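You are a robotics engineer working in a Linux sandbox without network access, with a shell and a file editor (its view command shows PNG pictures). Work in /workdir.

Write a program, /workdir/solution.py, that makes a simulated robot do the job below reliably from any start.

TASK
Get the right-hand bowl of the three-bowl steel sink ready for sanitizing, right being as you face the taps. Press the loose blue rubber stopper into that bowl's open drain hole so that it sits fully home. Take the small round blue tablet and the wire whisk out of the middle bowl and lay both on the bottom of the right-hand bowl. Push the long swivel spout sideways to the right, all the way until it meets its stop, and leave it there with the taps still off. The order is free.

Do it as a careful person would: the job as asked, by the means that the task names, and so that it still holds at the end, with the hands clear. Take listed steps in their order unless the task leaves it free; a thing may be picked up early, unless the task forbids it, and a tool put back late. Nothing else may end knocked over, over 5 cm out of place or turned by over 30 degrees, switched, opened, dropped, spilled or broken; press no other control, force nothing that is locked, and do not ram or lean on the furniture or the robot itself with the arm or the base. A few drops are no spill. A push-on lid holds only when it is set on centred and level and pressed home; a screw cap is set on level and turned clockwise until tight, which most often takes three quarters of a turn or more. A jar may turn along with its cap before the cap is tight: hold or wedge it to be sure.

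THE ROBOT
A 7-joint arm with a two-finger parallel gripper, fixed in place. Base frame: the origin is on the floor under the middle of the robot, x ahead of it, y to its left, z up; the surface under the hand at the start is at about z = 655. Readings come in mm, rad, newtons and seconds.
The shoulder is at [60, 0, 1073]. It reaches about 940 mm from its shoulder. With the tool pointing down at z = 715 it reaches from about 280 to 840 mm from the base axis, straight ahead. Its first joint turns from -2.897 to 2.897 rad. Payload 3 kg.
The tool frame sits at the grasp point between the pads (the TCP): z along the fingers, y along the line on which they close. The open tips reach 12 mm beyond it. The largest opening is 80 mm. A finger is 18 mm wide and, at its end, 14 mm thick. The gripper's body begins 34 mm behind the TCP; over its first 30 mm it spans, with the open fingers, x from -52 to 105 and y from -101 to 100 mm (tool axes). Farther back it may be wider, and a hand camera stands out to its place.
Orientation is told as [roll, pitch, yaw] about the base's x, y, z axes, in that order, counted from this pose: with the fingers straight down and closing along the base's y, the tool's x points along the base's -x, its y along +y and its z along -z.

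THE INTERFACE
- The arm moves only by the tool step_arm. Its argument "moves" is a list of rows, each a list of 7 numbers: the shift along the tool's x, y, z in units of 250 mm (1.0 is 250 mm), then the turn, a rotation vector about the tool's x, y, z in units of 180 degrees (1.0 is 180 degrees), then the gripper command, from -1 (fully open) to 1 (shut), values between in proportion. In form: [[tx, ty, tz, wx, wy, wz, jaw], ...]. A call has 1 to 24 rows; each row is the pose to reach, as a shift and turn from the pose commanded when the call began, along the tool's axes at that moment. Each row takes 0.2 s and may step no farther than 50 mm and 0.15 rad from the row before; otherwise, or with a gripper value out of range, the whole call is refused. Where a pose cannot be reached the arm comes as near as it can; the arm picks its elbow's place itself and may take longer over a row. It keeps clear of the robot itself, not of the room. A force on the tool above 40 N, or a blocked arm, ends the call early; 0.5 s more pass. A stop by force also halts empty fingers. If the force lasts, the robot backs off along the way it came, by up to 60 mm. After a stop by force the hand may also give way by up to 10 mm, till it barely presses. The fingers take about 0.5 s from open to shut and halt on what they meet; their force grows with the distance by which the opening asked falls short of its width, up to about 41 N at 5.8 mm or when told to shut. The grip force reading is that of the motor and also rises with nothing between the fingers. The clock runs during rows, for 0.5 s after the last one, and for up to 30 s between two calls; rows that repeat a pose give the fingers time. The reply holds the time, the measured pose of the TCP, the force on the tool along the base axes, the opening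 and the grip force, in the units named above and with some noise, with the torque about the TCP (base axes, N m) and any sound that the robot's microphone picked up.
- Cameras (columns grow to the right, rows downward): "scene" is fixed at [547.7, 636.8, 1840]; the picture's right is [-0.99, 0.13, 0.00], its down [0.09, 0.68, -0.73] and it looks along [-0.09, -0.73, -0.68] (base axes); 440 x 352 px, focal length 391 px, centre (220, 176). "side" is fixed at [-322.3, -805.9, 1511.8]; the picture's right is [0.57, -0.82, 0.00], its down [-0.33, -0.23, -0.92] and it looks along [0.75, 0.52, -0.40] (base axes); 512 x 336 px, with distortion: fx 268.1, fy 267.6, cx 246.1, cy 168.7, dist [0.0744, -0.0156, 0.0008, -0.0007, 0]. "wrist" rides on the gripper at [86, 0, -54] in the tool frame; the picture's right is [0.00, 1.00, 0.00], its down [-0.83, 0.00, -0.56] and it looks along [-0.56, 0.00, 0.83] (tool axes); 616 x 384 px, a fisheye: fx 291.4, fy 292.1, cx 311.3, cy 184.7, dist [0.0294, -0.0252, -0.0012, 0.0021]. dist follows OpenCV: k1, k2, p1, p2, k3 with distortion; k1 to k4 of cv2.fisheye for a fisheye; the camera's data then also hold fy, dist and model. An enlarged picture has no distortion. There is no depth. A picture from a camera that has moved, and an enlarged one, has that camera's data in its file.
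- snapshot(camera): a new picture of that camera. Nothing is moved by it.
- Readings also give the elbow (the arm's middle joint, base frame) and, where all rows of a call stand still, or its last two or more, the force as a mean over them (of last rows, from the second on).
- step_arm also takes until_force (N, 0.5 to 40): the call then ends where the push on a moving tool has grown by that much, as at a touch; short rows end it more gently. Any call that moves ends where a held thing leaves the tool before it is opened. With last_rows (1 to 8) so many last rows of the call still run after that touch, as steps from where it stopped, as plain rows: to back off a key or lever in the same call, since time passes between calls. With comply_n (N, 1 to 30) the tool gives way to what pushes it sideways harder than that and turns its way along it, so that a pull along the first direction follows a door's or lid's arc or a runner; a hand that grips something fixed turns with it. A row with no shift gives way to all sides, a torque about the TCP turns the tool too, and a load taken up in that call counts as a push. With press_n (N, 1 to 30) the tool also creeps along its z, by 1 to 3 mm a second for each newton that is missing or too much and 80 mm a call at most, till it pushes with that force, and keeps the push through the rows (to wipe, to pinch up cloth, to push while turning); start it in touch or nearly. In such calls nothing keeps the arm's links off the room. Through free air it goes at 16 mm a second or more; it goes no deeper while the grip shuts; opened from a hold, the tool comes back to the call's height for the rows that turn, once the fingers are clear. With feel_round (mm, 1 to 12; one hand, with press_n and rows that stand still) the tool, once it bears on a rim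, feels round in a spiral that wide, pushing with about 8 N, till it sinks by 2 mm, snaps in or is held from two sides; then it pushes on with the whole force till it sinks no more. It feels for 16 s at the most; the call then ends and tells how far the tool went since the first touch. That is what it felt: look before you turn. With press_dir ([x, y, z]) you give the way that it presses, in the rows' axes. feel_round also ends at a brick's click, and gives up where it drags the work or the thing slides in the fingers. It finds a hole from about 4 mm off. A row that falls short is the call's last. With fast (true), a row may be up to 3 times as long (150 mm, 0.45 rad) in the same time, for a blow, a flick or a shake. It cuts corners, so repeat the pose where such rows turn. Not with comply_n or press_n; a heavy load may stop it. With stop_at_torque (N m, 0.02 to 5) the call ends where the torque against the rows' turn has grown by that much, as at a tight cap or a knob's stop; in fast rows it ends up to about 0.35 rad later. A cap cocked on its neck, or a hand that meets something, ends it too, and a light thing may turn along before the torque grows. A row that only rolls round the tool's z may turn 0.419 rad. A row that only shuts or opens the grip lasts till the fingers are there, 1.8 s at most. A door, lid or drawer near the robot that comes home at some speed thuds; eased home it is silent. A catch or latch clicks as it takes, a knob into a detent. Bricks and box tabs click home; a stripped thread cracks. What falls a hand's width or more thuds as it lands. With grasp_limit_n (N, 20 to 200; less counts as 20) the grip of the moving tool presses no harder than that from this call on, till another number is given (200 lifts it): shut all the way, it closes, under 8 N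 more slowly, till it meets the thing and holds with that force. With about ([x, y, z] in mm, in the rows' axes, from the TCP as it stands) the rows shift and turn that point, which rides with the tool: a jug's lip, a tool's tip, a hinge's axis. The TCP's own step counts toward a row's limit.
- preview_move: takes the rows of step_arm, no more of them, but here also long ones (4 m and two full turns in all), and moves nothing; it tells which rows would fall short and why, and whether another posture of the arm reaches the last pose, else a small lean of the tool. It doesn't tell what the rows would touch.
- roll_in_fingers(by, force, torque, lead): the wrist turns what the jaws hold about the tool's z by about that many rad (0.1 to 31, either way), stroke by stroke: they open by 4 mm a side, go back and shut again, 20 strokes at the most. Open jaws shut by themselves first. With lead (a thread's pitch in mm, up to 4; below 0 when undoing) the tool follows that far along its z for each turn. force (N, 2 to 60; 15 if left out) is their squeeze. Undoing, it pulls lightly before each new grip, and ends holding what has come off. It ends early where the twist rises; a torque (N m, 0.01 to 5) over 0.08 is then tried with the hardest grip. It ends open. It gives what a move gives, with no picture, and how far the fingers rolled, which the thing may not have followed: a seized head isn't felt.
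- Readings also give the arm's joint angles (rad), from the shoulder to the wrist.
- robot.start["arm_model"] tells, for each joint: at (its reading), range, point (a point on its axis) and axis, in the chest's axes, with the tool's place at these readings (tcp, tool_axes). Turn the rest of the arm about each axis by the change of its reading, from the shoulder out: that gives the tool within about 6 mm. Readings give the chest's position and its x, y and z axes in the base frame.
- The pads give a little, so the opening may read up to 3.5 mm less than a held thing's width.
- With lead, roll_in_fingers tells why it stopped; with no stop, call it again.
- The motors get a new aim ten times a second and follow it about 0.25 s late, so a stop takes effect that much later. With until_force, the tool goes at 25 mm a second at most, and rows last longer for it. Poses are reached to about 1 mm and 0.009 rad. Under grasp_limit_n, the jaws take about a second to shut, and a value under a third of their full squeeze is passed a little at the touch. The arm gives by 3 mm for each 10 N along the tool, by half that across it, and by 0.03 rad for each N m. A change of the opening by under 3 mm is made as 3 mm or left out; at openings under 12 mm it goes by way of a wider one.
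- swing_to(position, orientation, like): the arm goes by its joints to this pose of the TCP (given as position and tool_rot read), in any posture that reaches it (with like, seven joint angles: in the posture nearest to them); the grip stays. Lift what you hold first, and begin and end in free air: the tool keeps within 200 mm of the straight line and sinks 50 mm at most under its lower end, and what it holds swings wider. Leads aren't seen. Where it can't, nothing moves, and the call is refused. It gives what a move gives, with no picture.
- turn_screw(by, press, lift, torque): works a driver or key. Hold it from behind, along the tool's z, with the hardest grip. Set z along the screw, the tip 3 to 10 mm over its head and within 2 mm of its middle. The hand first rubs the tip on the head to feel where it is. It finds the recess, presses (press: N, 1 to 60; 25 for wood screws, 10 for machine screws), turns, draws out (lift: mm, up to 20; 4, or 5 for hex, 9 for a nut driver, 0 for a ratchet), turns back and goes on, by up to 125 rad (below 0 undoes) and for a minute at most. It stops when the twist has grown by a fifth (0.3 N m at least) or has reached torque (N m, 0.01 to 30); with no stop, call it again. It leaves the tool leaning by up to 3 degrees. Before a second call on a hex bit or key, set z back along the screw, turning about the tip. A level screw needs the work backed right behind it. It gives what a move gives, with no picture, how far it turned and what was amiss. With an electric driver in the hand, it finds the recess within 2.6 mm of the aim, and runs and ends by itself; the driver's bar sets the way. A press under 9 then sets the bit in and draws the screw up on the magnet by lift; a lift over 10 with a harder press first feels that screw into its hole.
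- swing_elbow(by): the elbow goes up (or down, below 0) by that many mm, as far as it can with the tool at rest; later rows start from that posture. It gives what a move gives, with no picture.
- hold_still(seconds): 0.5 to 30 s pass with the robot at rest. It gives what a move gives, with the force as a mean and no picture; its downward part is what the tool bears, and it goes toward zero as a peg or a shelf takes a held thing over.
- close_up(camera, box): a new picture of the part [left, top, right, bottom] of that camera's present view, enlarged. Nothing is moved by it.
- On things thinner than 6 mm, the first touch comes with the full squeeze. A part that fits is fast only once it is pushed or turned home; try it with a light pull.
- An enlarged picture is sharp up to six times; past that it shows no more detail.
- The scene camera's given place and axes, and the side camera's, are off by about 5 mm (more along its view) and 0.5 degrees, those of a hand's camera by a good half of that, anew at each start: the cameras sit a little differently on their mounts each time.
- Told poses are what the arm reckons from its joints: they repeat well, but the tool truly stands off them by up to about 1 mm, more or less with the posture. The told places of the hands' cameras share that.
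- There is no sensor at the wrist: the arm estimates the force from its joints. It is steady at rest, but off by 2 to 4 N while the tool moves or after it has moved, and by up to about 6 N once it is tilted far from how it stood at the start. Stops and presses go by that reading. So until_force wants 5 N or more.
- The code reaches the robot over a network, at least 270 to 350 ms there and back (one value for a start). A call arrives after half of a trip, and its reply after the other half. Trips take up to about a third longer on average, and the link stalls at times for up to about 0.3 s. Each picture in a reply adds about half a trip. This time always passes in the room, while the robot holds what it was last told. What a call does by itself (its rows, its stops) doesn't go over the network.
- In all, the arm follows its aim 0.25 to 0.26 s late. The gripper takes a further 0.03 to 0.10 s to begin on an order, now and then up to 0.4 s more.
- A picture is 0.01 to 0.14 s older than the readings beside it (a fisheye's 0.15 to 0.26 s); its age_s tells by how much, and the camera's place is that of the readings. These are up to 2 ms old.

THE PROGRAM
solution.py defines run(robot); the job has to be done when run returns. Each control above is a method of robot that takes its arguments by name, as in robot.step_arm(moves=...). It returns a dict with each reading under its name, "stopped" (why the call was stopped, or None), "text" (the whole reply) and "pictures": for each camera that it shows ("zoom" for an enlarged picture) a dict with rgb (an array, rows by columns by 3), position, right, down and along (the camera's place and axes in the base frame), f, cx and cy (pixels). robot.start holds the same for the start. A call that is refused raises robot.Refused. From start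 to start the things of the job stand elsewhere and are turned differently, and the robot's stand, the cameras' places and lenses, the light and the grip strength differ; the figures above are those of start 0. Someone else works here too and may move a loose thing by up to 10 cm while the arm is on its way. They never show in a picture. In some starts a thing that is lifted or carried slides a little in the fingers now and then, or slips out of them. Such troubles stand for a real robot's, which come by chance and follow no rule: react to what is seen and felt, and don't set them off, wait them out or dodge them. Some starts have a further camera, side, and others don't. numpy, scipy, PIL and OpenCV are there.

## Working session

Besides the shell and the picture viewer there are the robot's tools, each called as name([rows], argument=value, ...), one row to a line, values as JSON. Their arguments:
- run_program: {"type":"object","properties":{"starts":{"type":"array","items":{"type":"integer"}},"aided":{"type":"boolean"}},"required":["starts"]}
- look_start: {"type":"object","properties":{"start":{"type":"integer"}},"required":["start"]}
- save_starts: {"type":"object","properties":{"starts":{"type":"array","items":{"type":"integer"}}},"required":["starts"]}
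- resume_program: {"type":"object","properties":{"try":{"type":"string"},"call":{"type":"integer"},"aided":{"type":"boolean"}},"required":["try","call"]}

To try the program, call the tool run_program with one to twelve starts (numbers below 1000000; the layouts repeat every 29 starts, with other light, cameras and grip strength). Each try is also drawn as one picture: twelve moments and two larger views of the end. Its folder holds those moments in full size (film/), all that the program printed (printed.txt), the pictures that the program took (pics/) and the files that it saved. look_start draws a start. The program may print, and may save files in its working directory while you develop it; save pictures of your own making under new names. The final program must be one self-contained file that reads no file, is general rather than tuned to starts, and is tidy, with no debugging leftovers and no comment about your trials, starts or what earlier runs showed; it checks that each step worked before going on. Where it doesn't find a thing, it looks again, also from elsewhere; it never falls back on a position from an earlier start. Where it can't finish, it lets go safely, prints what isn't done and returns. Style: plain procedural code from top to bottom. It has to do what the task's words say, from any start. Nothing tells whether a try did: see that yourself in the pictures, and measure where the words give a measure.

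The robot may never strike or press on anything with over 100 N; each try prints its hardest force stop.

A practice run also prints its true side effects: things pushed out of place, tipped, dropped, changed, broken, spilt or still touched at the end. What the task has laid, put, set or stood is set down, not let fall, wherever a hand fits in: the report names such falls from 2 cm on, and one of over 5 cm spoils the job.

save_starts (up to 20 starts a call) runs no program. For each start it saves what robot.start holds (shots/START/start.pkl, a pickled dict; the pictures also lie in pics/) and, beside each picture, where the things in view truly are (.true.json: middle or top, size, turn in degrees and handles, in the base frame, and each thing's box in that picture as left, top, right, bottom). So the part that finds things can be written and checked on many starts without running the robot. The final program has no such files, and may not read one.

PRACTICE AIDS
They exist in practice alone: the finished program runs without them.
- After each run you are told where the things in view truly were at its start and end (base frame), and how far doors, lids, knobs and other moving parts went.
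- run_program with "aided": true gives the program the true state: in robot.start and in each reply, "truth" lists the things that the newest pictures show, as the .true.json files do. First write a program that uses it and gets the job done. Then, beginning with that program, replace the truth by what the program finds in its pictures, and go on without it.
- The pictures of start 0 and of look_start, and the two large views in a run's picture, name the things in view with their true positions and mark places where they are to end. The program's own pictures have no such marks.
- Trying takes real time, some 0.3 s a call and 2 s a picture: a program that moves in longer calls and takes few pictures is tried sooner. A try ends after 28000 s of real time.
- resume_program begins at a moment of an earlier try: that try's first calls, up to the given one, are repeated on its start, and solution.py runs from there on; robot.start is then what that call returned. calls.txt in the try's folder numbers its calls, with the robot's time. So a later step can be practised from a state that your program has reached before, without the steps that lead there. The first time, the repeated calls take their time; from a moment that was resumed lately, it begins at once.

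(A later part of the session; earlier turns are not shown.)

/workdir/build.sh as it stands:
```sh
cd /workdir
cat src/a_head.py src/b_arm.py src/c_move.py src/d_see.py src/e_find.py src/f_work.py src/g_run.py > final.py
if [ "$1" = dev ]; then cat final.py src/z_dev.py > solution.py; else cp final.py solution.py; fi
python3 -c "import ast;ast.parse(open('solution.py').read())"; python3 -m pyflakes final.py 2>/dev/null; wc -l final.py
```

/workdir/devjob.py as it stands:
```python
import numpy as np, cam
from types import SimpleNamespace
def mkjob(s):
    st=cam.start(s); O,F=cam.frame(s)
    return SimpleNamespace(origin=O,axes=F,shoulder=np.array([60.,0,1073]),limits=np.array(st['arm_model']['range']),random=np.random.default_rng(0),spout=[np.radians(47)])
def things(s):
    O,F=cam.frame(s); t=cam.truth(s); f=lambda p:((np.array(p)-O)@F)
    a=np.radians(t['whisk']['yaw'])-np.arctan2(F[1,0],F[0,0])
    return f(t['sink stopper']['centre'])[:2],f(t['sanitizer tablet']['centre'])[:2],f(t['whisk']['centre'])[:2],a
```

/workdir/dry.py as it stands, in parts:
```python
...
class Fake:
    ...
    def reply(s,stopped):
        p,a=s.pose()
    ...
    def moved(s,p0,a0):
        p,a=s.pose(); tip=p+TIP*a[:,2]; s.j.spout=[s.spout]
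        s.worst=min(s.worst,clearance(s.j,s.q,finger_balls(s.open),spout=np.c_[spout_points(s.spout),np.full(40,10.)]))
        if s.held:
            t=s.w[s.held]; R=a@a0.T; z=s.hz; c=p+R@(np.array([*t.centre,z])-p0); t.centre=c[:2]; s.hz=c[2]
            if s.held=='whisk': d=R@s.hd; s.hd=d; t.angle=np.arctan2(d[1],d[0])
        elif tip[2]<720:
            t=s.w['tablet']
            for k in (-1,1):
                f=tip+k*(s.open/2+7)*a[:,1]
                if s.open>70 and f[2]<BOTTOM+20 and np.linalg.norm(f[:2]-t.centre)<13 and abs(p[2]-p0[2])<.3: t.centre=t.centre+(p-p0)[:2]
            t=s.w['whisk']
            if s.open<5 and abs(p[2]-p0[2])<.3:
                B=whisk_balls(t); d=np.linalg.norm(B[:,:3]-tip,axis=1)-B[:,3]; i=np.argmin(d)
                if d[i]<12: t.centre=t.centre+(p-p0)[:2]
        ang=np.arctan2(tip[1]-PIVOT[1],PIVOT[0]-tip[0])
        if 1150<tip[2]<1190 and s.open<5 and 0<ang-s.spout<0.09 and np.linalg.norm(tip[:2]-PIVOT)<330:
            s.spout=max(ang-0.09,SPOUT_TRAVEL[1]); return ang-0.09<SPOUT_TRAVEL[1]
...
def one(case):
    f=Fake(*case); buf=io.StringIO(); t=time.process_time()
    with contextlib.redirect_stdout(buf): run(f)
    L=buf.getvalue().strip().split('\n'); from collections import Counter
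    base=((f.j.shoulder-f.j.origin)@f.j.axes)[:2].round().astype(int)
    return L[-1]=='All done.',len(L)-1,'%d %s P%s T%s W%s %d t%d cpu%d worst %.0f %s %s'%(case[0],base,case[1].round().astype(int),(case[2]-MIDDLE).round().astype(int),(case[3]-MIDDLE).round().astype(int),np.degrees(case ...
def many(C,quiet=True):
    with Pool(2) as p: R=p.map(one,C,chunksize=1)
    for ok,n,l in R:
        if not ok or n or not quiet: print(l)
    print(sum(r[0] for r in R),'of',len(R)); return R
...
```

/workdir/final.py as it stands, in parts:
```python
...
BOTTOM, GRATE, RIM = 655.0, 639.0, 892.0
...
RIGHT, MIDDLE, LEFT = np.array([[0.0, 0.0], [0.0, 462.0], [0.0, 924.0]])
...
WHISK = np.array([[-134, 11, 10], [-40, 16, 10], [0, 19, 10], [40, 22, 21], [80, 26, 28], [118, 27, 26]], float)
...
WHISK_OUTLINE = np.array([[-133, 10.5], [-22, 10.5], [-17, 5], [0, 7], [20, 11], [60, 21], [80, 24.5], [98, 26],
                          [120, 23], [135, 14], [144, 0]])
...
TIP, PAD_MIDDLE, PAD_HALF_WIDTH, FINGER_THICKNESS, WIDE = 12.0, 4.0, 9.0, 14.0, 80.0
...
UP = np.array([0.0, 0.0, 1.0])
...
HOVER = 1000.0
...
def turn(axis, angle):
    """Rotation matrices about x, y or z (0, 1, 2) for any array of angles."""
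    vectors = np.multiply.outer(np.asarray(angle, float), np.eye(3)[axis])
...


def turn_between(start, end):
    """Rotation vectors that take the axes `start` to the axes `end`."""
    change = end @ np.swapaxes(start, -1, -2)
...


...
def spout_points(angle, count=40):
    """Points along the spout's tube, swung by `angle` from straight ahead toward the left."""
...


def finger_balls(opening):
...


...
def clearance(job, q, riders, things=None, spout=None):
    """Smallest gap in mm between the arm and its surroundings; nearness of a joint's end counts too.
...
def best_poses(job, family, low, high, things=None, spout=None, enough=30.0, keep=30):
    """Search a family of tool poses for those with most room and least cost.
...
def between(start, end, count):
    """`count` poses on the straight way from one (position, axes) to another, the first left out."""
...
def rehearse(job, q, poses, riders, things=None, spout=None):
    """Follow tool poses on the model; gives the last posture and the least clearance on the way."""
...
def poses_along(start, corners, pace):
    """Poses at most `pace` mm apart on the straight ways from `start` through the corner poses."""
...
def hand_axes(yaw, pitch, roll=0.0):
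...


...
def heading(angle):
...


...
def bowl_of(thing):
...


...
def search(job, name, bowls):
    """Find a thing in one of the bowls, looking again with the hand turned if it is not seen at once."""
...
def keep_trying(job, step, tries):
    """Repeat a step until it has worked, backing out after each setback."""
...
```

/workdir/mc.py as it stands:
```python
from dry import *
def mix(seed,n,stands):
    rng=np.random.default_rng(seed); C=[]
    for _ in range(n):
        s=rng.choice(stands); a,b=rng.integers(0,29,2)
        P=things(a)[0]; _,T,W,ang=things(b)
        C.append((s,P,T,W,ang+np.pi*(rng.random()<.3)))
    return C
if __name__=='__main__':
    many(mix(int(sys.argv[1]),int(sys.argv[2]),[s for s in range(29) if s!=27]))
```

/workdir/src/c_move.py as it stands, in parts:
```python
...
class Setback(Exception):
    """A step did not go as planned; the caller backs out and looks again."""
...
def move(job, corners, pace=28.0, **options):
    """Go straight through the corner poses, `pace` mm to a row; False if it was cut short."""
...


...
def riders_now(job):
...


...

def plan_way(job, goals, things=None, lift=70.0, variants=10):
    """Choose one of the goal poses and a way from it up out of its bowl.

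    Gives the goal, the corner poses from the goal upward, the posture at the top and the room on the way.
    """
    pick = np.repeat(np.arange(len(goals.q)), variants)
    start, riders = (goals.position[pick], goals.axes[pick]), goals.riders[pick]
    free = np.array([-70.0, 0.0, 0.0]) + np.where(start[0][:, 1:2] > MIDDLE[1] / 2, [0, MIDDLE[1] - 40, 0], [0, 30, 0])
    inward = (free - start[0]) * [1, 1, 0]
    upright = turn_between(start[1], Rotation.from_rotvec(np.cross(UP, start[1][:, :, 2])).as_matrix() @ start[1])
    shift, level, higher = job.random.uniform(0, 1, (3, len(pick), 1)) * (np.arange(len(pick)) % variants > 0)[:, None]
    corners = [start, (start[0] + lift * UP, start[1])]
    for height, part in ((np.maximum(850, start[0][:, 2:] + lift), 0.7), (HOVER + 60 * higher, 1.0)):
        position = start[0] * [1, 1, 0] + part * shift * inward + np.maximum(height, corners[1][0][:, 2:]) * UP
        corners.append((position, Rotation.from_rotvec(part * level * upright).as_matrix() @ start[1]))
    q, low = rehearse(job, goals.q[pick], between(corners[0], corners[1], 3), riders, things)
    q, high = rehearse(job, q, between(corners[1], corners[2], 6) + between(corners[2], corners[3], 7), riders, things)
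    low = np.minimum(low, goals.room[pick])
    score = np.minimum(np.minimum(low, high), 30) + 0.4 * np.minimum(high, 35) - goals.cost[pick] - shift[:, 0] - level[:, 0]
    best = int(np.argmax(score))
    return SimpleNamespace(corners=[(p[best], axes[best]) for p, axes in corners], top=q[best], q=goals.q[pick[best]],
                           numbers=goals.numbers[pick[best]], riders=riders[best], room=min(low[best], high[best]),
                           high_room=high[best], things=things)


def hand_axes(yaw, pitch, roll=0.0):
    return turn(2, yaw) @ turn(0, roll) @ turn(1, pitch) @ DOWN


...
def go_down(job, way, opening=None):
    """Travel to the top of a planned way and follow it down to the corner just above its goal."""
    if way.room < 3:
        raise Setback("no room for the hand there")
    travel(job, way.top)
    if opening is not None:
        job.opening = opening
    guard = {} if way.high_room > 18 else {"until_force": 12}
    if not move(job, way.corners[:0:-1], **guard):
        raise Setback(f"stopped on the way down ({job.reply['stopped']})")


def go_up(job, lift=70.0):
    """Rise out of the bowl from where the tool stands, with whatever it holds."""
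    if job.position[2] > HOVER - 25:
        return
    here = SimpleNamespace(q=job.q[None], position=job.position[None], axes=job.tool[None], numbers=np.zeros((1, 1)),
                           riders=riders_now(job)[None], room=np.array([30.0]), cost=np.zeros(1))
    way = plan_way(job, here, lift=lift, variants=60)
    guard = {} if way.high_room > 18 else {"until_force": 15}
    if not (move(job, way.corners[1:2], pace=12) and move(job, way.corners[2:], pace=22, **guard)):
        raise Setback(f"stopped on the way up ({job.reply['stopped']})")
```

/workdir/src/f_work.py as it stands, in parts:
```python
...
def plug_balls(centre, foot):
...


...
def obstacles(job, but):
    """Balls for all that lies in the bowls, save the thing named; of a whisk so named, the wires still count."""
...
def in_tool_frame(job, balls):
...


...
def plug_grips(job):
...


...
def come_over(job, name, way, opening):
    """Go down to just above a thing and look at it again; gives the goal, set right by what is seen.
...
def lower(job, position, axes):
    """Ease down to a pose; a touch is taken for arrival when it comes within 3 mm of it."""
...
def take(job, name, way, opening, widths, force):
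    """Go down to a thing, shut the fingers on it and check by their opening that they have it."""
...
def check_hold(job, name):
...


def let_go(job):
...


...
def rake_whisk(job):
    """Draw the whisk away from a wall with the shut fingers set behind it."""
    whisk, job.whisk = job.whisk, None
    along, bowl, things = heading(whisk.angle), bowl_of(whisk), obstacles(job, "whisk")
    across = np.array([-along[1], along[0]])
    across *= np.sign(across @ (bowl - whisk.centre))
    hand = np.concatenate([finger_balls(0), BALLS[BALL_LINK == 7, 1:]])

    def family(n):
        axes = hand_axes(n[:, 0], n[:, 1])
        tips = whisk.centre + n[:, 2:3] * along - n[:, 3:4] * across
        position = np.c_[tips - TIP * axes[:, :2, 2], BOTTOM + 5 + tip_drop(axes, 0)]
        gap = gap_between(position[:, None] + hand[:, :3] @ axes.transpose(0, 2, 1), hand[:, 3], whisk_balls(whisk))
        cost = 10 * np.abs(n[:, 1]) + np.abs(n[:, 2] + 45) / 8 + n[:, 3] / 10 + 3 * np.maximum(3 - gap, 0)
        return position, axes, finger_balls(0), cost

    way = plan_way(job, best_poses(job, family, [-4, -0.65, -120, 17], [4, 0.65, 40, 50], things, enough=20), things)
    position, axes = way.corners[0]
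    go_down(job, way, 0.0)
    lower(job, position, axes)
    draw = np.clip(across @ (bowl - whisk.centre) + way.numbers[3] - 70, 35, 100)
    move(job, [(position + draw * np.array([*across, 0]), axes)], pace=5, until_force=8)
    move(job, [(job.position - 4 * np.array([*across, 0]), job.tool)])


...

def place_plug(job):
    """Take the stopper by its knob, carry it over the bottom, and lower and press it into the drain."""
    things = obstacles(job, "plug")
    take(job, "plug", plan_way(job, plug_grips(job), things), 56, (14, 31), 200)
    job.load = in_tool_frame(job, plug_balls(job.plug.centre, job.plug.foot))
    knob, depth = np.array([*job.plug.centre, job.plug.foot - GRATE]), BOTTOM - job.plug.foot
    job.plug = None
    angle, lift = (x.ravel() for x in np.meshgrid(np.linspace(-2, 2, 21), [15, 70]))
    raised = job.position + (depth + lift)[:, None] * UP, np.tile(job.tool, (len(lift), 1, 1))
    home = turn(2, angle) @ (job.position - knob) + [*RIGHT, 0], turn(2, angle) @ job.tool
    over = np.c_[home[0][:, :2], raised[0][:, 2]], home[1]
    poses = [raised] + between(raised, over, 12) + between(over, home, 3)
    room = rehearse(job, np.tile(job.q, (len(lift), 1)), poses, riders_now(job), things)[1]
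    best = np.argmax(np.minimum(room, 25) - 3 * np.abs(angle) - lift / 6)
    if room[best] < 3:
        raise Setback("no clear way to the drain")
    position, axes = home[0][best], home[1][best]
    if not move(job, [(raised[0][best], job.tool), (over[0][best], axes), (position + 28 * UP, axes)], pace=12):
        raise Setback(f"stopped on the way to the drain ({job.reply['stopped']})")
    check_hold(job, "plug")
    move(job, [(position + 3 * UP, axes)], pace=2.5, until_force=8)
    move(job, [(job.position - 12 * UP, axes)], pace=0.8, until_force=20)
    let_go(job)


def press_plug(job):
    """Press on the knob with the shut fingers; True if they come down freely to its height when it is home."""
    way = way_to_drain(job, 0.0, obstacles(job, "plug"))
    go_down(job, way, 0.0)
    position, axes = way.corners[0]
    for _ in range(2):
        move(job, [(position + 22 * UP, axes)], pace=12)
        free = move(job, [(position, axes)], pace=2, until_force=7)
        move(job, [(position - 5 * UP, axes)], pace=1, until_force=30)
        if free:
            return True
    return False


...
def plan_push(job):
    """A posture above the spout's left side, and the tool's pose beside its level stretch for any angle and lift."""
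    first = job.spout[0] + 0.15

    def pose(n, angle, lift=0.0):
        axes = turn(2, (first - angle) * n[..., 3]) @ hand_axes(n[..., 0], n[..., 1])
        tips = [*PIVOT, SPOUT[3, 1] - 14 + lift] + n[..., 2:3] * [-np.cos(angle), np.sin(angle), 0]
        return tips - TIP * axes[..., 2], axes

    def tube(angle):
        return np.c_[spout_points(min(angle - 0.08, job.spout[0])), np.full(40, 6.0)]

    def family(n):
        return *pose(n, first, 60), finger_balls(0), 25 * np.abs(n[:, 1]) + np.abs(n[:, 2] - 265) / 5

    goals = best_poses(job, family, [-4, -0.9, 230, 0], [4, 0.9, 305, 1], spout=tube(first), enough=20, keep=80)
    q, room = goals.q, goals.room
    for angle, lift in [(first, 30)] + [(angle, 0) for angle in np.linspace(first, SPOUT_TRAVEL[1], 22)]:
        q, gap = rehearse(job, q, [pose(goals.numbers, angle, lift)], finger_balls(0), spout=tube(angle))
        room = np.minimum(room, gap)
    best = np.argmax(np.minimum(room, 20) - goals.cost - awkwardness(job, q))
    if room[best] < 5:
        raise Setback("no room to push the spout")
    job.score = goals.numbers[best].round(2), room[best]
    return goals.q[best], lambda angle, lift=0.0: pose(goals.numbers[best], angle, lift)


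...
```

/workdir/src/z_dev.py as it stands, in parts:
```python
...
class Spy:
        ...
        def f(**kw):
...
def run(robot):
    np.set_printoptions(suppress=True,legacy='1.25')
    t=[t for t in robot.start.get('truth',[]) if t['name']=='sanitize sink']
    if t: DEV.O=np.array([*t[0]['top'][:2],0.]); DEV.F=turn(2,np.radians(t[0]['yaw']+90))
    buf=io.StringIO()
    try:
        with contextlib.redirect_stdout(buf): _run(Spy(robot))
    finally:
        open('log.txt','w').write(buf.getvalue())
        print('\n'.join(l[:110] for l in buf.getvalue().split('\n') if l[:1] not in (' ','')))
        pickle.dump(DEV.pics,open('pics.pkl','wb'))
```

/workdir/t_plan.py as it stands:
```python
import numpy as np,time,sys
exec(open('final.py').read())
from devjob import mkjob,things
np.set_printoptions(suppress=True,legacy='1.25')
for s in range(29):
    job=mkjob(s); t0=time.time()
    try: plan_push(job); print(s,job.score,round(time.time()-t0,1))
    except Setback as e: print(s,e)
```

```bash
cd /workdir && cat > dbg.py <<'E'
from mc import *
import dry
C=mix(0,110,[s for s in range(29) if s!=27])
def pick(s,P): return [c for c in C if c[0]==s and np.abs(c[1]-P).max()<1.5][0]
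_co=dry.come_over; _gd=dry.go_down; _rh=dry.rehearse
def gd(job,way,opening=None):
    try: _gd(job,way,opening)
    finally: print('  down',way.numbers.round(2),'room',round(way.room,1),'q plan',way.q.round(2),'top',way.top.round(2),'now',job.q.round(2),round(job.robot.worst),file=sys.stderr) if np.abs(way.q-job.q).max()>0.25 or way.room<15 or job.robot.worst<8 else 0
dry.go_down=gd
def co(job,name,way,opening):
    try: return _co(job,name,way,opening)
    except Setback as e:
        print(e,'way',way.numbers.round(2),round(way.room,1),way.q.round(2),job.q.round(2),[round(float(_rh(job,job.q,poses_along((job.position,job.tool),[way.corners[0]],20),way.riders,t)[1])) for t in (way.things,None)],file=sys.stderr); raise
dry.come_over=co
for c in (pick(7,[58,-83]),pick(12,[156,131]),pick(25,[-195,96])): print(one(c)[2],file=sys.stderr)
E
python3 dbg.py 2>&1 | cut -c1-260
```

```text
  down [  0.57  -0.05  -0.04 -66.65] room 27.8 q plan [-1.25  0.91  0.43  2.05 -0.96  0.35 -0.84] top [-1.99 -0.52  0.93  2.42  0.47  1.1  -2.14] now [-2.86 -0.85  2.38  2.11  1.18  0.63 -2.27] -37
stopped on the way down (None) way [  0.57  -0.05  -0.04 -66.65] 27.8 [-1.25  0.91  0.43  2.05 -0.96  0.35 -0.84] [-2.86 -0.85  2.38  2.11  1.18  0.63 -2.27] [-58, -58]
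  down [  0.14   0.    -0.08 -55.04] room 30.8 q plan [-1.08  0.84  0.25  2.08 -0.89  0.23 -0.84] top [-1.8  -0.32  0.87  2.51  0.36  0.79 -1.97] now [-1.3   0.71  0.49  2.17 -0.92  0.38 -0.85] -37
  down [-108.18  -12.88    0.61] room 30.8 q plan [-1.74  1.03 -0.07  1.57  0.27  0.57 -3.4 ] top [-1.68  0.44 -0.16  1.65  0.17  1.07 -3.3 ] now [-1.72  0.86 -0.09  1.66  0.26  0.64 -3.39] -37
7 [-464  554] P[ 58 -83] T[ -89 -154] W[78 75] 270 t287 cpu21 worst -37 All done. {'stopped on the way down (None)': 1}
  down [0.02 0.  ] room 48.5 q plan [-0.86  0.83 -0.    1.9   0.    0.42 -0.89] top [-0.86  0.25 -0.01  1.93  0.    0.96 -0.89] now [-0.86  0.66 -0.    1.97  0.    0.52 -0.89] 5
  down [ 3.01 -0.45] room 20.9 q plan [ 0.06  0.61 -0.08  2.8   0.5   0.21 -3.53] top [ 0.37 -0.49 -0.46  2.52 -0.16  1.46 -2.96] now [ 0.36  0.31 -0.39  2.92  0.4   0.41 -3.46] 5
the tablet has moved way [ 3.01 -0.45] 20.9 [ 0.06  0.61 -0.08  2.8   0.5   0.21 -3.53] [ 0.36  0.31 -0.39  2.92  0.4   0.41 -3.46] [3, 3]
  down [-3.49 -0.47] room 20.4 q plan [ 0.01  0.61 -0.06  2.77  0.69  0.27 -3.55] top [ 0.29 -0.43 -0.43  2.47 -0.05  1.48 -2.84] now [ 0.27  0.31 -0.35  2.91  0.53  0.45 -3.41] 5
the tablet has moved way [-3.49 -0.47] 20.4 [ 0.01  0.61 -0.06  2.77  0.69  0.27 -3.55] [ 0.27  0.31 -0.35  2.91  0.53  0.45 -3.41] [6, 6]
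  down [ 2.85 -0.46] room 21.2 q plan [ 0.01  0.61 -0.05  2.78  0.62  0.24 -3.53] top [ 0.29 -0.38 -0.44  2.58 -0.08  1.33 -2.9 ] now [ 0.28  0.31 -0.34  2.91  0.48  0.44 -3.41] 5
the tablet has moved way [ 2.85 -0.46] 21.2 [ 0.01  0.61 -0.05  2.78  0.62  0.24 -3.53] [ 0.28  0.31 -0.34  2.91  0.48  0.44 -3.41] [8, 8]
  down [ 2.97 -0.47] room 20.3 q plan [-0.03  0.6  -0.05  2.8   0.33  0.21 -3.39] top [ 0.17 -0.48 -0.3   2.64 -0.11  1.31 -3.  ] now [ 0.17  0.3  -0.26  2.92  0.27  0.41 -3.34] 5
  down [ -28.15 -107.48   -3.95] room 20.5 q plan [-1.02  1.05 -0.    1.79 -0.15 -0.17  0.1 ] top [-1.16  0.3   0.16  2.03 -0.09  0.34  0.03] now [-1.04  0.86  0.01  1.92 -0.17 -0.1   0.12] 5
  down [  1.95  -0.29 -37.66  27.77] room 32.4 q plan [-0.31  0.78  0.41  2.49 -0.38  0.03 -1.56] top [-2.36  0.75  2.45  2.65 -0.35  1.16 -1.55] now [-0.48  0.57  0.62  2.6  -0.26  0.16 -1.62] 5
  down [ -0.35   0.    -0.01 -78.63] room 12.8 q plan [ 0.13  0.66 -0.01  2.67  0.   -0.18 -0.02] top [ 0.16 -0.49 -0.04  2.76 -0.03  0.88  0.  ] now [ 0.14  0.38 -0.02  2.78  0.02 -0.01 -0.03] 5
  down [107.81 -21.19   1.95] room 29.9 q plan [-0.74  1.1  -0.03  1.43  0.05  0.61 -2.89] top [-0.73  0.52 -0.04  1.52  0.03  1.1  -2.88] now [-0.74  0.93 -0.03  1.53  0.05  0.68 -2.89] 5
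12 [-396  462] P[156 131] T[-193  -40] W[ 27 128] 7 t360 cpu27 worst 5 All done. {'the tablet has moved': 3}
  down [-0.37 -0.  ] room 47.2 q plan [-0.84  0.97 -0.01  1.57  0.02  0.59 -0.5 ] top [-0.84  0.46 -0.02  1.61  0.01  1.07 -0.49] now [-0.84  0.82 -0.02  1.65  0.02  0.67 -0.5 ] 6
  down [-4. -0.] room 30.4 q plan [-0.41  0.7   0.19  2.59  0.76 -0.18 -3.3 ] top [ 0.24 -0.58 -0.62  2.74 -0.41  0.94 -2.33] now [ 0.08  0.45 -0.21  2.66  1.08  0.1  -3.48] 6
the tablet has moved way [-4. -0.] 30.4 [-0.41  0.7   0.19  2.59  0.76 -0.18 -3.3 ] [ 0.08  0.45 -0.21  2.66  1.08  0.1  -3.48] [-58, -58]
  down [-1.29  0.  ] room 32.1 q plan [-0.41  0.7   0.2   2.58  0.79 -0.18  0.25] top [ 0.26 -0.59 -0.64  2.74 -0.42  0.94  1.26] now [ 0.09  0.45 -0.22  2.66  1.1   0.11  0.09] 6
  down [-54.56 -94.92  -0.79] room 31.0 q plan [-1.    1.18 -0.    1.26  0.    0.7   1.09] top [-1.    0.61 -0.    1.37  0.    1.16  1.09] now [-1.    1.01 -0.    1.38  0.    0.75  1.09] 6
  down [  0.44   0.02  -0.11 -56.38] room 32.9 q plan [-0.06  0.8   0.1   2.14 -0.82  0.13 -0.75] top [-0.71 -0.39  0.63  2.61  0.32  0.79 -1.89] now [-0.31  0.64  0.36  2.23 -0.9   0.29 -0.74] 6
  down [-112.11  -19.08    2.63] room 30.1 q plan [-1.03  0.96  0.02  1.68 -0.1   0.61  1.16] top [-1.05  0.36  0.05  1.74 -0.06  1.15  1.11] now [-1.03  0.79  0.03  1.77 -0.1   0.69  1.15] 6
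25 [-446  512] P[-195   96] T[-108  -78] W[78 75] 270 t308 cpu23 worst 6 All done. {'the tablet has moved': 1}
```

```bash
cd /workdir && cp -r src src_v15 && python3 - <<'E'
s=open('src/c_move.py').read()
a=s.index('def plan_way'); b=s.index('def hand_axes')
s=s[:a]+'''def plan_way(job, goals, things=None, lift=70.0, variants=10, descent=True):
    """Choose one of the goal poses and a way from it up out of its bowl; a descent has to lead back there too.

    Gives the goal, the corner poses from the goal upward, the posture at the top and the room on the way.
    """
    pick = np.repeat(np.arange(len(goals.q)), variants)
    start, riders, cost = (goals.position[pick], goals.axes[pick]), goals.riders[pick], goals.cost[pick]
    free = np.array([-70.0, 0.0, 0.0]) + np.where(start[0][:, 1:2] > MIDDLE[1] / 2, [0, MIDDLE[1] - 40, 0], [0, 30, 0])
    inward = (free - start[0]) * [1, 1, 0]
    upright = turn_between(start[1], Rotation.from_rotvec(np.cross(UP, start[1][:, :, 2])).as_matrix() @ start[1])
    shift, level, higher = job.random.uniform(0, 1, (3, len(pick), 1)) * (np.arange(len(pick)) % variants > 0)[:, None]
    corners = [start, (start[0] + lift * UP, start[1])]
    for height, part in ((np.maximum(850, start[0][:, 2:] + lift), 0.7), (HOVER + 60 * higher, 1.0)):
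        position = start[0] * [1, 1, 0] + part * shift * inward + np.maximum(height, corners[1][0][:, 2:]) * UP
        corners.append((position, Rotation.from_rotvec(part * level * upright).as_matrix() @ start[1]))
    low_part = [start] + between(corners[0], corners[1], 3)
    high_part = between(corners[1], corners[2], 6) + between(corners[2], corners[3], 7)
    q, low = rehearse(job, goals.q[pick], low_part, riders, things)
    top, high = rehearse(job, q, high_part, riders, things)
    if descent:
        q, high_again = rehearse(job, top, high_part[::-1], riders, things)
        q, low_again = rehearse(job, q, low_part[::-1], riders, things)
        low, high = np.minimum(low, low_again), np.minimum(high, high_again)
        cost = cost + 20 * np.abs(q - goals.q[pick]).max(-1)
    room = np.minimum(low, high)
    best = np.argmax(np.minimum(room, 30) + 0.4 * np.minimum(high, 35) - cost - shift[:, 0] - level[:, 0])
    return SimpleNamespace(corners=[(p[best], axes[best]) for p, axes in corners], top=top[best], things=things,
                           numbers=goals.numbers[pick[best]], riders=riders[best], room=room[best], high_room=high[best])


'''+s[b:]
s=s.replace('''    if opening is not None:
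        job.opening = opening
    guard = {} if way.high_room > 18 else {"until_force": 12}
''','''    if opening is not None:
        job.opening = opening
    room = rehearse(job, job.q, poses_along((job.position, job.tool), way.corners[:0:-1], 14), way.riders, way.things)[1]
    if room < 0:
        raise Setback("the arm does not stand as planned")
    guard = {} if min(room, way.high_room) > 18 else {"until_force": 12}
''')
s=s.replace('''                           riders=riders_now(job)[None], room=np.array([30.0]), cost=np.zeros(1))
    way = plan_way(job, here, lift=lift, variants=60)''','''                           riders=riders_now(job)[None], cost=np.zeros(1))
    way = plan_way(job, here, variants=60, descent=False)''')
s=s.replace('def go_up(job, lift=70.0):','def go_up(job):')
s=s.replace('def plan_way(job, goals, things=None, lift=70.0, variants=10, descent=True):','def plan_way(job, goals, things=None, variants=10, descent=True):')
s=s.replace('(start[0] + lift * UP, start[1])]','(start[0] + 70 * UP, start[1])]').replace('((np.maximum(850, start[0][:, 2:] + lift), 0.7), (HOVER + 60 * higher, 1.0))','((850, 0.7), (HOVER + 60 * higher, 1.0))')
open('src/c_move.py','w').write(s)

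s=open('src/f_work.py').read()
a=s.index('def place_plug'); b=s.index('def press_plug')
s=s[:a]+'''def plan_slide(job, things):
    """Corner poses that take the gripped stopper, low over the bottom and turning as need be, to its seat."""
    count, start, grip = 600, job.plug.centre, job.position - [*job.plug.centre, job.plug.foot]
    angle, share = 3 * job.random.uniform(-1, 1, count) ** 3, job.random.uniform(0, 1, count)
    detour = job.random.uniform(-150, 150, (count, 2)) * job.random.uniform(0, 1, (count, 1))
    lift = job.random.choice([15, 70], count)

    def held_at(place, height, spin):
        foot = np.c_[np.broadcast_to(place, (count, 2)), np.broadcast_to(height, count)]
        return foot + turn(2, spin) @ grip, turn(2, spin) @ job.tool

    corners = [held_at(start, BOTTOM + lift, 0 * angle), held_at(start / 2 + detour, BOTTOM + lift, share * angle),
               held_at(RIGHT, BOTTOM + lift, angle), held_at(RIGHT, GRATE, angle)]
    poses = corners[:1] + [pose for a, b, n in zip(corners, corners[1:], (8, 8, 3)) for pose in between(a, b, n)]
    room = rehearse(job, np.tile(job.q, (count, 1)), poses, riders_now(job), things)[1]
    best = np.argmax(np.minimum(room, 25) - 3 * np.abs(angle) - lift / 6 - np.linalg.norm(detour, axis=1) / 25)
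    if room[best] < 3:
        raise Setback("no clear way to the drain")
    return [(position[best], axes[best]) for position, axes in corners]


def place_plug(job):
    """Take the stopper by its knob, carry it over the bottom, and lower and press it into the drain."""
    things = obstacles(job, "plug")
    take(job, "plug", plan_way(job, plug_grips(job), things), 56, (14, 31), 200)
    job.load = in_tool_frame(job, plug_balls(job.plug.centre, job.plug.foot))
    *corners, (position, axes) = plan_slide(job, things)
    job.plug = None
    if not move(job, corners + [(position + 28 * UP, axes)], pace=12):
        raise Setback(f"stopped on the way to the drain ({job.reply['stopped']})")
    check_hold(job, "plug")
    move(job, [(position + 3 * UP, axes)], pace=2.5, until_force=8)
    move(job, [(job.position - 12 * UP, axes)], pace=0.8, until_force=20)
    let_go(job)


'''+s[b:]
open('src/f_work.py','w').write(s)
s=open('dry.py').read()
s=s.replace('''        s.worst=min(s.worst,clearance(s.j,s.q,finger_balls(s.open),spout=np.c_[spout_points(s.spout),np.full(40,10.)]))
''','''        L=s.j.limits; s.j.limits=L+[-9,9]; c=clearance(s.j,s.q,finger_balls(s.open),spout=np.c_[spout_points(s.spout),np.full(40,10.)]); s.j.limits=L
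        if c<s.worst: s.worst=c; s.where=(round(s.t),p.round().astype(int).tolist())
''').replace("worst %.0f %s %s'","worst %.0f %s %s %s'").replace("f.worst,L[-1]","f.worst,f.where if f.worst<10 else '',L[-1]").replace("if not ok or n or not quiet","if not ok or n or not quiet or '[' in l.split('worst')[1]")
open('dry.py','w').write(s)
E
grep -n "lift" src/c_move.py; sh build.sh dev; cat > mc1.py <<'E'
from mc import *
C=mix(0,110,[s for s in range(29) if s!=27])
def pick(s,P): return [c for c in C if c[0]==s and np.abs(c[1]-P).max()<1.5][0]
if __name__=='__main__':
    many([pick(*x) for x in ((7,[58,-83]),(12,[156,131]),(25,[-195,96]),(9,[68,-164]),(23,[-95,-53]),(23,[-22,179]),(16,[-22,179]),(26,[156,131]),(25,[-111,52]),(5,[-22,179]),(26,[58,-83]))]+[(27,*things(27))],False)
E
python3 mc1.py
```

```text
1232 final.py
7 [-464  554] P[ 58 -83] T[ -89 -154] W[78 75] 270 t267 cpu19 worst 24  All done. {}
12 [-396  462] P[156 131] T[-193  -40] W[ 27 128] 7 t309 cpu24 worst 5 (75, [-2, -2, 678]) All done. {}
25 [-446  512] P[-195   96] T[-108  -78] W[78 75] 270 t289 cpu18 worst 6 (88, [-1, -2, 678]) All done. {}
9 [-463  504] P[  68 -164] T[ -50 -186] W[141   3] 74 t306 cpu25 worst -3 (96, [-2, 1, 678]) All done. {'no clear way to the drain': 1}
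23 [-496  462] P[-95 -53] T[  92 -118] W[193 -30] 252 t449 cpu63 worst 23  Not done: the whisk {'no room for the hand there': 15}
23 [-496  462] P[-22 179] T[  59 -178] W[ 98 123] 178 t653 cpu64 worst 18  Not done: the stopper {'no clear way to the drain': 15}
16 [-513  420] P[-22 179] T[-100    1] W[78 74] 270 t622 cpu61 worst 25  Not done: the stopper {'no clear way to the drain': 15}
26 [-663  369] P[156 131] T[  49 -173] W[163  70] 269 t470 cpu72 worst 6 (59, [153, 130, 703]) Not done: the whisk {'no clear way to the drain': 1, 'no room for the hand there': 15}
25 [-446  512] P[-111   52] T[-108  -78] W[78 75] 90 t271 cpu20 worst 24  All done. {}
5 [-514  419] P[-22 179] T[-160  -41] W[ 46 128] 172 t651 cpu69 worst 26  Not done: the stopper {'no clear way to the drain': 15}
26 [-663  369] P[ 58 -83] T[ -72 -168] W[  1 123] 178 t313 cpu24 worst 8 (64, [34, -31, 719]) All done. {}
27 [-764  270] P[-22 179] T[-58 -89] W[78 75] 270 t716 cpu110 worst 25  Not done: the stopper; the whisk; the spout {'no clear way to the drain': 15, 'no room for the hand there': 15, 'no room to push the spout': 8}
6 of 12
```

```bash
cd /workdir && sed -i 's/    job.load = in_tool_frame(job, plug_balls(job.plug.centre, job.plug.foot))/    job.load = in_tool_frame(job, plug_balls(job.plug.centre, job.plug.foot) - [0, 0, 0, 12])/' src/f_work.py && sh build.sh dev && cat > dbg.py <<'E'
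from mc1 import *
import dry
_pw=dry.plan_way; N=[0]
def pw(job,goals,*a,**k):
    w=_pw(job,goals,*a,**k)
    if len(w.numbers)==4 and N[0]<5: N[0]+=1; print('   ',job.robot.w['whisk'].centre.round(),'goal rooms',goals.room[:5].round(),goals.numbers[0].round(2),goals.q[0].round(2),'way',w.numbers.round(2),round(w.room),round(w.high_room),file=sys.stderr)
    return w
dry.plan_way=pw
for c in (pick(23,[-95,-53]),pick(26,[156,131]),(11,*things(11))): N[0]=0; print(one(c)[2],file=sys.stderr)
E
python3 dbg.py 2>&1 | cut -c1-260
```

```text
1232 final.py
    [193. 432.] goal rooms [-53. -54. -53. -64. -53.] [ -0.25   0.     0.19 -50.41] [ 0.01  1.07  0.02  1.55 -0.21  0.36  2.09] way [ -0.68   0.14   0.19 -47.  ] -50 -21
    [193. 432.] goal rooms [-3.  3.  2. -1.  0.] [  0.02  -0.63 -41.32  35.76] [-0.03  1.17  0.02  1.61 -0.05 -0.27 -0.  ] way [ 0.23 -0.64  6.37 44.85] 2 35
    [193. 432.] goal rooms [-55. -52. -54. -53. -64.] [  0.24  -0.    -0.18 -52.82] [ 0.03  1.07 -0.01  1.53 -0.15  0.37 -1.09] way [ -0.03   0.02   0.2  -50.47] -52 -21
    [193. 432.] goal rooms [ 1.  1.  3.  1. -0.] [ 0.07 -0.55 -3.21 36.97] [-0.17  1.13  0.16  1.63  0.21 -0.17 -0.43] way [ 0.07 -0.55 -3.21 36.97] 1 33
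    [193. 432.] goal rooms [-54. -53. -54. -52. -54.] [ -0.4    0.02   0.2  -54.61] [ 0.03  1.07  0.    1.55 -0.14  0.33  2.04] way [ -0.92   0.13   0.2  -49.3 ] -50 -19
23 [-496  462] P[-95 -53] T[  92 -118] W[193 -30] 252 t449 cpu78 worst 23  Not done: the whisk {'no room for the hand there': 15}
    [163. 532.] goal rooms [-999. -999. -999. -999. -999.] [  0.57  -0.    -0.   -55.88] [ 1.04  1.63  0.1   0.33 -0.11  1.16 -1.26] way [ -0.26  -0.01  -0.   -55.08] -999 -999
    [163. 532.] goal rooms [-999. -999. -999. -999. -999.] [  0.04  -0.   -45.2   25.19] [ 1.01  1.43  0.06  0.77 -0.05  0.99  0.12] way [ -3.08  -0.02 -44.03  28.36] -999 -999
    [163. 532.] goal rooms [-999. -999. -999. -999. -999.] [  0.38   0.     0.   -54.66] [ 1.07  1.49 -0.1   0.67  0.11  1.04 -1.32] way [ -0.08   0.    -0.   -55.46] -999 -999
    [163. 532.] goal rooms [ -5.  -5. -10. -11.  -9.] [-3.21  0.65 15.07 17.  ] [ 0.97  1.6  -0.06  0.68 -0.42  0.26 -2.49] way [-3.21  0.65 15.07 17.  ] -5 40
    [163. 532.] goal rooms [-999. -999. -999. -999. -999.] [ -0.46  -0.     0.   -54.75] [ 1.04  1.6   0.04  0.43 -0.03  1.13  1.86] way [  0.85   0.01   0.   -55.79] -999 -999
26 [-663  369] P[156 131] T[  49 -173] W[163  70] 269 t470 cpu84 worst 6 (59, [153, 130, 703]) Not done: the whisk {'no clear way to the drain': 1, 'no room for the hand there': 15}
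    [193. 432.] goal rooms [-54. -52. -53. -63. -64.] [ -1.     0.     0.2  -54.64] [ 0.16  1.22 -0.08  1.23 -0.03  0.51  2.05] way [ -0.31   0.     0.2  -47.79] -52 -25
    [193. 432.] goal rooms [ 1. -7. -4. -3.  1.] [ 0.04 -0.54 -1.87 36.84] [-0.07  1.24  0.06  1.38 -0.34 -0.01  0.23] way [ 0.04 -0.54 -1.87 36.84] 1 28
    [193. 432.] goal rooms [-53. -52. -54. -55. -63.] [  0.83  -0.    -0.2  -52.7 ] [ 0.09  1.22  0.02  1.23 -0.19  0.52 -1.01] way [ -0.32   0.14   0.18 -50.86] -52 -20
    [193. 432.] goal rooms [ 1. -0. -0. -2. -0.] [  0.14  -0.65 -20.29  39.33] [-0.19  1.32  0.14  1.25 -0.97 -0.08  0.65] way [ 0.1  -0.56  8.88 42.22] 1 29
    [193. 432.] goal rooms [-55. -53. -53. -54. -64.] [ -0.84   0.     0.19 -54.84] [ 0.09  1.22  0.01  1.22 -0.16  0.53  2.11] way [ -0.01   0.01   0.18 -52.24] -54 -25
11 [-546  412] P[166 -38] T[  92 -118] W[193 -30] 252 t350 cpu38 worst 8 (216, [218, 423, 745]) All done. {'no room for the hand there': 3}
```

```bash
cd /workdir && python3 - <<'E'
s=open('src/f_work.py').read()
s=s.replace("[-4, -0.65, -120, 17], [4, 0.65, 40, 50]","[-4, -0.65, -120, 17], [4, 1.1, 120, 60]")
s=s.replace("[-4, -0.9, 230, 0], [4, 0.9, 305, 1]","[-4, -1.5, 230, 0], [4, 1.5, 305, 1]")
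open('src/f_work.py','w').write(s)
E
sh build.sh dev; python3 dbg.py 2>&1 | cut -c1-220; python3 t_plan.py | sed 's/array//' | tr '\n' ';' | tr -s ' ' | cut -c1-2500
```

```text
1232 final.py
    [193. 432.] goal rooms [-53. -54. -53. -64. -53.] [ -0.25   0.     0.19 -50.41] [ 0.01  1.07  0.02  1.55 -0.21  0.36  2.09] way [ -0.68   0.14   0.19 -47.  ] -50 -21
    [193. 432.] goal rooms [-2. -4.  4. -4. -5.] [  0.06  -0.56 -20.05  36.11] [-0.12  1.14  0.1   1.63 -0.01 -0.17 -0.16] way [  0.06  -0.56 -20.05  36.11] -2 20
    [193. 432.] goal rooms [-55. -52. -54. -53. -64.] [  0.24  -0.    -0.18 -52.82] [ 0.03  1.07 -0.01  1.53 -0.15  0.37 -1.09] way [ -0.03   0.02   0.2  -50.47] -52 -21
    [193. 432.] goal rooms [-0.  3. -1. -5.  1.] [ 0.   -0.5  -1.14 36.33] [-0.08  1.12  0.06  1.63  0.22 -0.11 -0.29] way [ 0.   -0.5  -1.14 36.33] 0 31
    [193. 432.] goal rooms [-54. -53. -54. -52. -54.] [ -0.4    0.02   0.2  -54.61] [ 0.03  1.07  0.    1.55 -0.14  0.33  2.04] way [ -0.92   0.13   0.2  -49.3 ] -50 -19
23 [-496  462] P[-95 -53] T[  92 -118] W[193 -30] 252 t368 cpu39 worst -4 (239, [226, 418, 745]) All done. {'no room for the hand there': 4}
    [163. 532.] goal rooms [-999. -999. -999. -999. -999.] [  0.57  -0.    -0.   -55.88] [ 1.04  1.63  0.1   0.33 -0.11  1.16 -1.26] way [ -0.26  -0.01  -0.   -55.08] -999 -999
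    [163. 532.] goal rooms [-19. -12. -24. -33. -18.] [-3.33  0.79 -2.98 18.28] [ 1.13  1.67 -0.43  0.62 -0.32  0.21 -2.12] way [-3.33  0.79 -2.98 18.28] -19 35
    [163. 532.] goal rooms [-999. -999. -999. -999. -999.] [  0.38   0.     0.   -54.66] [ 1.07  1.49 -0.1   0.67  0.11  1.04 -1.32] way [ -0.08   0.    -0.   -55.46] -999 -999
    [163. 532.] goal rooms [ -8.  -7. -15.   6.   5.] [-3.34  0.72 16.05 18.22] [ 1.    1.62 -0.14  0.64 -0.62  0.28 -2.12] way [-3.34  0.72 16.05 18.22] -8 31
    [163. 532.] goal rooms [-999. -999. -999. -999. -999.] [ -0.46  -0.     0.   -54.75] [ 1.04  1.6   0.04  0.43 -0.03  1.13  1.86] way [  0.85   0.01   0.   -55.79] -999 -999
26 [-663  369] P[156 131] T[  49 -173] W[163  70] 269 t470 cpu79 worst 6 (59, [153, 130, 703]) Not done: the whisk {'no clear way to the drain': 1, 'no room for the hand there': 15}
    [193. 432.] goal rooms [-54. -52. -53. -63. -64.] [ -1.     0.     0.2  -54.64] [ 0.16  1.22 -0.08  1.23 -0.03  0.51  2.05] way [ -0.31   0.     0.2  -47.79] -52 -25
    [193. 432.] goal rooms [-2. -3. -5. -4. -5.] [  0.09  -0.65 -30.08  39.84] [-0.02  1.29  0.01  1.33 -0.4  -0.13  0.31] way [ 0.22 -0.58  7.89 43.19] 0 31
    [193. 432.] goal rooms [-53. -52. -54. -55. -63.] [  0.83  -0.    -0.2  -52.7 ] [ 0.09  1.22  0.02  1.23 -0.19  0.52 -1.01] way [ -0.32   0.14   0.18 -50.86] -52 -20
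    [193. 432.] goal rooms [-1.  0. -1. -1. -5.] [ 0.02 -0.5  -0.83 36.95] [-0.13  1.24  0.11  1.35 -0.55  0.07  0.4 ] way [ 0.02 -0.5  -0.83 36.95] -1 25
    [193. 432.] goal rooms [-55. -53. -53. -54. -64.] [ -0.84   0.     0.19 -54.84] [ 0.09  1.22  0.01  1.22 -0.16  0.53  2.11] way [ -0.01   0.01   0.18 -52.24] -54 -25
11 [-546  412] P[166 -38] T[  92 -118] W[193 -30] 252 t332 cpu32 worst 4 (205, [219, 424, 678]) All done. {'no room for the hand there': 2}
0 (([ -0.44, -0. , 264.73, 0.64]), 29.85465483022201) 0.7;1 (([ 0.36, -0. , 265.21, 0.39]), 30.420120324028396) 0.7;2 (([ 0.19, -0. , 265. , 0.9 ]), 30.452173180836205) 0.7;3 (([ -0.15, 0. , 264.83, 0.58]), 30.722006220070355) 0.8;4 (([ -0.44, -0. , 264.73, 0.64]), 29.85465483022201) 0.7;5 (([ 1.9 , 0. , 264.99, 0.56]), 27.889230698664228) 0.7;6 (([ 0.63, -0.08, 265.59, 0.07]), 19.70719175285701) 0.7;7 (([ -1.17, 0. , 264.57, 0.17]), 27.90264943554166) 0.7;8 (([ 0.38, -0. , 264.89, 0.77]), 30.44591412963539) 0.7;9 (([ 0.38, -0. , 264.89, 0.77]), 30.44591412963539) 0.7;10 (([ 0.49, -0.18, 264.73, 0.58]), 20.149835431539735) 0.7;11 (([ 0.19, -0. , 265. , 0.9 ]), 30.452173180836205) 0.7;12 (([ -0.88, 0. , 265.42, 0.27]), 27.880490746328384) 0.7;13 (([ -1.35, -0. , 265.04, 0.93]), 28.858130612433875) 0.7;14 (([ 0.36, -0. , 265.21, 0.39]), 30.420120324028396) 0.7;15 (([ 0.36, -0. , 265.21, 0.39]), 30.420120324028396) 0.7;16 (([ 0.67, -0. , 265.19, 0.17]), 30.432629124840304) 0.7;17 (([ 1.39, 0. , 265.35, 0.07]), 27.8822578303159) 0.7;18 (([ 0.36, -0. , 265.21, 0.39]), 30.420120324028396) 0.7;19 (([ 0.36, -0. , 265.21, 0.39]), 30.420120324028396) 0.7;20 (([ 0.63, -0.08, 265.59, 0.07]), 19.70719175285701) 0.7;21 (([ -1.35, -0. , 265.04, 0.93]), 28.858130612433875) 0.8;22 (([ -0.44, -0. , 264.73, 0.64]), 29.85465483022201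) 0.8;23 (([ -0.44, -0. , 264.73, 0.64]), 29.85465483022201) 0.7;24 (([ 0.07, -0. , 264.59, 0.61]), 30.473515275020674) 0.7;25 (([ 0.36, -0. , 265.21, 0.39]), 30.420120324028396) 0.7;26 (([ 0.19, -0.44, 262.95, 0.34]), 21.834701592552797) 0.7;27 no room to push the spout;28 (([ -1.26, -0. , 265.56, 0.19]), 27.87771461456893) 0.7;
```

```bash
cd /workdir && python3 - <<'E'
s=open('src/f_work.py').read()
s=s.replace("3 * np.maximum(3 - gap, 0)\n        return position, axes, finger_balls(0), cost","3 * np.maximum(-gap, 0)\n        return position, axes, finger_balls(0) - [0, 0, 0, 2], cost")
s=s.replace("[-4, -0.65, -120, 17], [4, 1.1, 120, 60]","[-4, -0.65, -120, 17], [4, 0.8, 120, 60]")
open('src/f_work.py','w').write(s)
E
sh build.sh dev; cat > src/x_drag.py <<'E'

def drag(job, name, tops, shift, opening=WIDE, sink=2.5):
    things = obstacles(job, name)
    if name=='whisk': things=things[:-5]
    def family(n):
        axes = hand_axes(n[:, 0], n[:, 1], n[:, 2])
        edge = np.c_[-PAD_HALF_WIDTH * np.tanh(20 * n[:, 1]), np.sign(n[:, 3]) * (opening + FINGER_THICKNESS) / 2, np.full(len(n), TIP)]
        return tops - (axes @ edge[..., None])[..., 0], axes, finger_balls(opening) - [0, 0, 0, 2], 10 * np.abs(n[:, 1]) + 30 * np.abs(n[:, 2])
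    goals = best_poses(job, family, [-4, -1.1, -0.05, -1], [4, 1.1, 0.05, 1], things, enough=20)
    position, axes = come_over(job, name, plan_way(job, goals, things), opening)
    lower(job, position + 4 * UP, axes)
    free=move(job, [(position - (14 if name=='whisk' else 3) * UP, axes)], pace=1, until_force=6)
    print('  touched',not free,'at',(job.position-position).round(1))
    start=job.position-sink*UP
    move(job,[(start,axes)],pace=1); print('  force',job.reply['ft_force'])
    ok=move(job, [(start + shift, axes)], pace=3, until_force=15); print('  dragged',ok,job.reply['ft_force'],(job.position-start).round())
    before=getattr(job,name); setattr(job,name,None); go_up(job); job.looked=None
    after=search(job,name,[bowl_of(before)]); print('RESULT',name,'asked',shift,'got',(after.centre-before.centre).round(),round(np.degrees(after.angle-before.angle)))
def head(job,along=98,side=0):
    w=job.whisk; c=w.centre+along*heading(w.angle)+[side,0]
    return np.array([*c,BOTTOM+np.interp(along,*WHISK.T[:2])+np.sqrt(np.interp(along,*WHISK_OUTLINE.T)**2-side**2)])
def experiments(job):
    far=((job.shoulder-job.origin)@job.axes)[0]<-700
    def a(job): search(job,'whisk',[MIDDLE]); drag(job,'whisk',head(job,105,-8),np.array([-25,-95,0])); return True
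    def b(job): search(job,'whisk',[MIDDLE]); drag(job,'whisk',head(job,100),np.array([-130,0,0])); return True
    def c(job): search(job,'tablet',[MIDDLE]); drag(job,'tablet',np.array([*job.tablet.centre,BOTTOM+11]),np.array([0,55,0])); return True
    def d(job): search(job,'plug',[RIGHT]); drag(job,'plug',np.array([*(job.plug.centre-[33,0]),BOTTOM+11]),np.array([-55,0,0])); return True
    def e(job): search(job,'plug',[RIGHT]); drag(job,'plug',np.array([*job.plug.centre,BOTTOM+52]),np.array([-55,0,0])); return True
    def f(job): search(job,'whisk',[MIDDLE]); drag(job,'whisk',head(job,100),np.array([-70,0,0])); return True
    def g(job): search(job,'whisk',[MIDDLE]); drag(job,'whisk',head(job,-60),np.array([-50,0,0])); return True
    for step in ((a,b) if far else (c,d,e,f,g)): keep_trying(job,step,2)
    raise SystemError('end')
seat_plug=experiments
E
cat final.py src/x_drag.py src/z_dev.py > solution.py; sed -i "s/    raise SystemError('end')/    raise StopIteration/; s/        with contextlib.redirect_stdout(buf): _run(Spy(robot))/        with contextlib.redirect_stdout(buf), contextlib.suppress(StopIteration): _run(Spy(robot))/" solution.py
```

```text
1232 final.py
```

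run_program(starts=[27,0], aided=true)

```text
start 27: the program ran to its end; ended at 136 s after 54 calls; force stops 0; side effects: none; picture: runs/016_start27/film.png
truly, at the start (base frame, mm): sink stopper middle [649.0, 460.0, 681.0], turned -98.0 degrees; sanitize sink drain top [791.0, 349.0, 639.0], turned -45.0 degrees; sanitizer tablet middle [486.0, 572.0, 660.0], turned 133.0 degrees; sanitize sink top [791.0, 349.0, 655.0], turned -45.0 degrees; whisk middle [466.0, 784.0, 682.0], turned -45.0 degrees; sink spout middle [467.0, 837.0, 1142.0], turned to -45.0 degrees (shut -52.0, open 52.0)
truly, at the end (base frame, mm): sink stopper middle [649.0, 460.0, 681.0], turned -98.0 degrees; sanitize sink drain top [791.0, 349.0, 639.0], turned -45.0 degrees; sanitizer tablet middle [486.0, 572.0, 660.0], turned 133.0 degrees; sanitize sink top [791.0, 349.0, 655.0], turned -45.0 degrees; whisk middle [470.0, 739.0, 674.0], turned -42.0 degrees; sink spout middle [467.0, 837.0, 1142.0], turned to -45.0 degrees (shut -52.0, open 52.0); hot tap middle [551.0, 916.0, 1057.0], turned to 0.0 degrees (shut 0.0, open 90.0); cold tap middle [722.0, 746.0, 1057.0], turned to 0.0 degrees (shut 0.0, open 90.0); sink stopper middle [464.0, 676.0, 665.0], turned -25.0 degrees
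truly, parts that move: sink spout turns from -52 (shut) to 52 (open) degrees: -45 at the start, -45 to -45 on the way, -45 at the end; cold tap turns from 0 (shut) to 90 (open) degrees: 0 at the start, 0 to 0 on the way, 0 at the end; presoak button slides from 0 (shut) to 4 (open) mm: -0 at the start, -0 to -0 on the way, -0 at the end; hot tap turns from 0 (shut) to 90 (open) degrees: 0 at the start, 0 to 0 on the way, 0 at the end
RESULT whisk asked [-25 -95   0] got [ -2. -36.] 3
RESULT whisk asked [-130    0    0] got [-25.   5.] -6

start 0: the program ran to its end; ended at 259 s after 111 calls; force stops 0; side effects: none; picture: runs/016_start0/film.png
truly, at the start (base frame, mm): sink stopper middle [630.0, -342.0, 681.0], turned -168.0 degrees; sanitize sink drain top [556.0, -462.0, 639.0], turned -90.0 degrees; sanitizer tablet middle [441.0, -86.0, 660.0], turned -74.0 degrees; sanitize sink top [556.0, -462.0, 655.0], turned -90.0 degrees; whisk middle [709.0, 3.0, 682.0], turned 89.0 degrees; sink spout middle [672.0, 112.0, 1142.0], turned to -45.0 degrees (shut -52.0, open 52.0)
truly, at the end (base frame, mm): sink stopper middle [578.0, -343.0, 681.0], turned -169.0 degrees; sanitizer tablet middle [495.0, -119.0, 660.0], turned -74.0 degrees; sanitize sink top [556.0, -462.0, 655.0], turned -90.0 degrees; whisk middle [664.0, 6.0, 668.0], turned 100.0 degrees; sink spout middle [672.0, 112.0, 1142.0], turned to -45.0 degrees (shut -52.0, open 52.0); cold tap middle [788.0, -133.0, 1057.0], turned to 0.0 degrees (shut 0.0, open 90.0); hot tap middle [788.0, 108.0, 1057.0], turned to 0.0 degrees (shut 0.0, open 90.0); sink stopper middle [556.0, 0.0, 665.0], turned -70.0 degrees
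truly, parts that move: sink spout turns from -52 (shut) to 52 (open) degrees: -45 at the start, -45 to -45 on the way, -45 at the end; cold tap turns from 0 (shut) to 90 (open) degrees: 0 at the start, 0 to 0 on the way, 0 at the end; hot tap turns from 0 (shut) to 90 (open) degrees: 0 at the start, 0 to 0 on the way, 0 at the end; presoak button slides from 0 (shut) to 4 (open) mm: -0 at the start, -0 to -0 on the way, -0 at the end
RESULT tablet asked [ 0 55  0] got [ 54. -32.] 0
Setback: met something on the way down
RESULT plug asked [-55   0   0] got [-50.  -2.] 0
RESULT plug asked [-55   0   0] got [ 1. -2.] 0
RESULT whisk asked [-70   0   0] got [-23.  -3.] 5
RESULT whisk asked [-50   0   0] got [-25.   4.] 3
```

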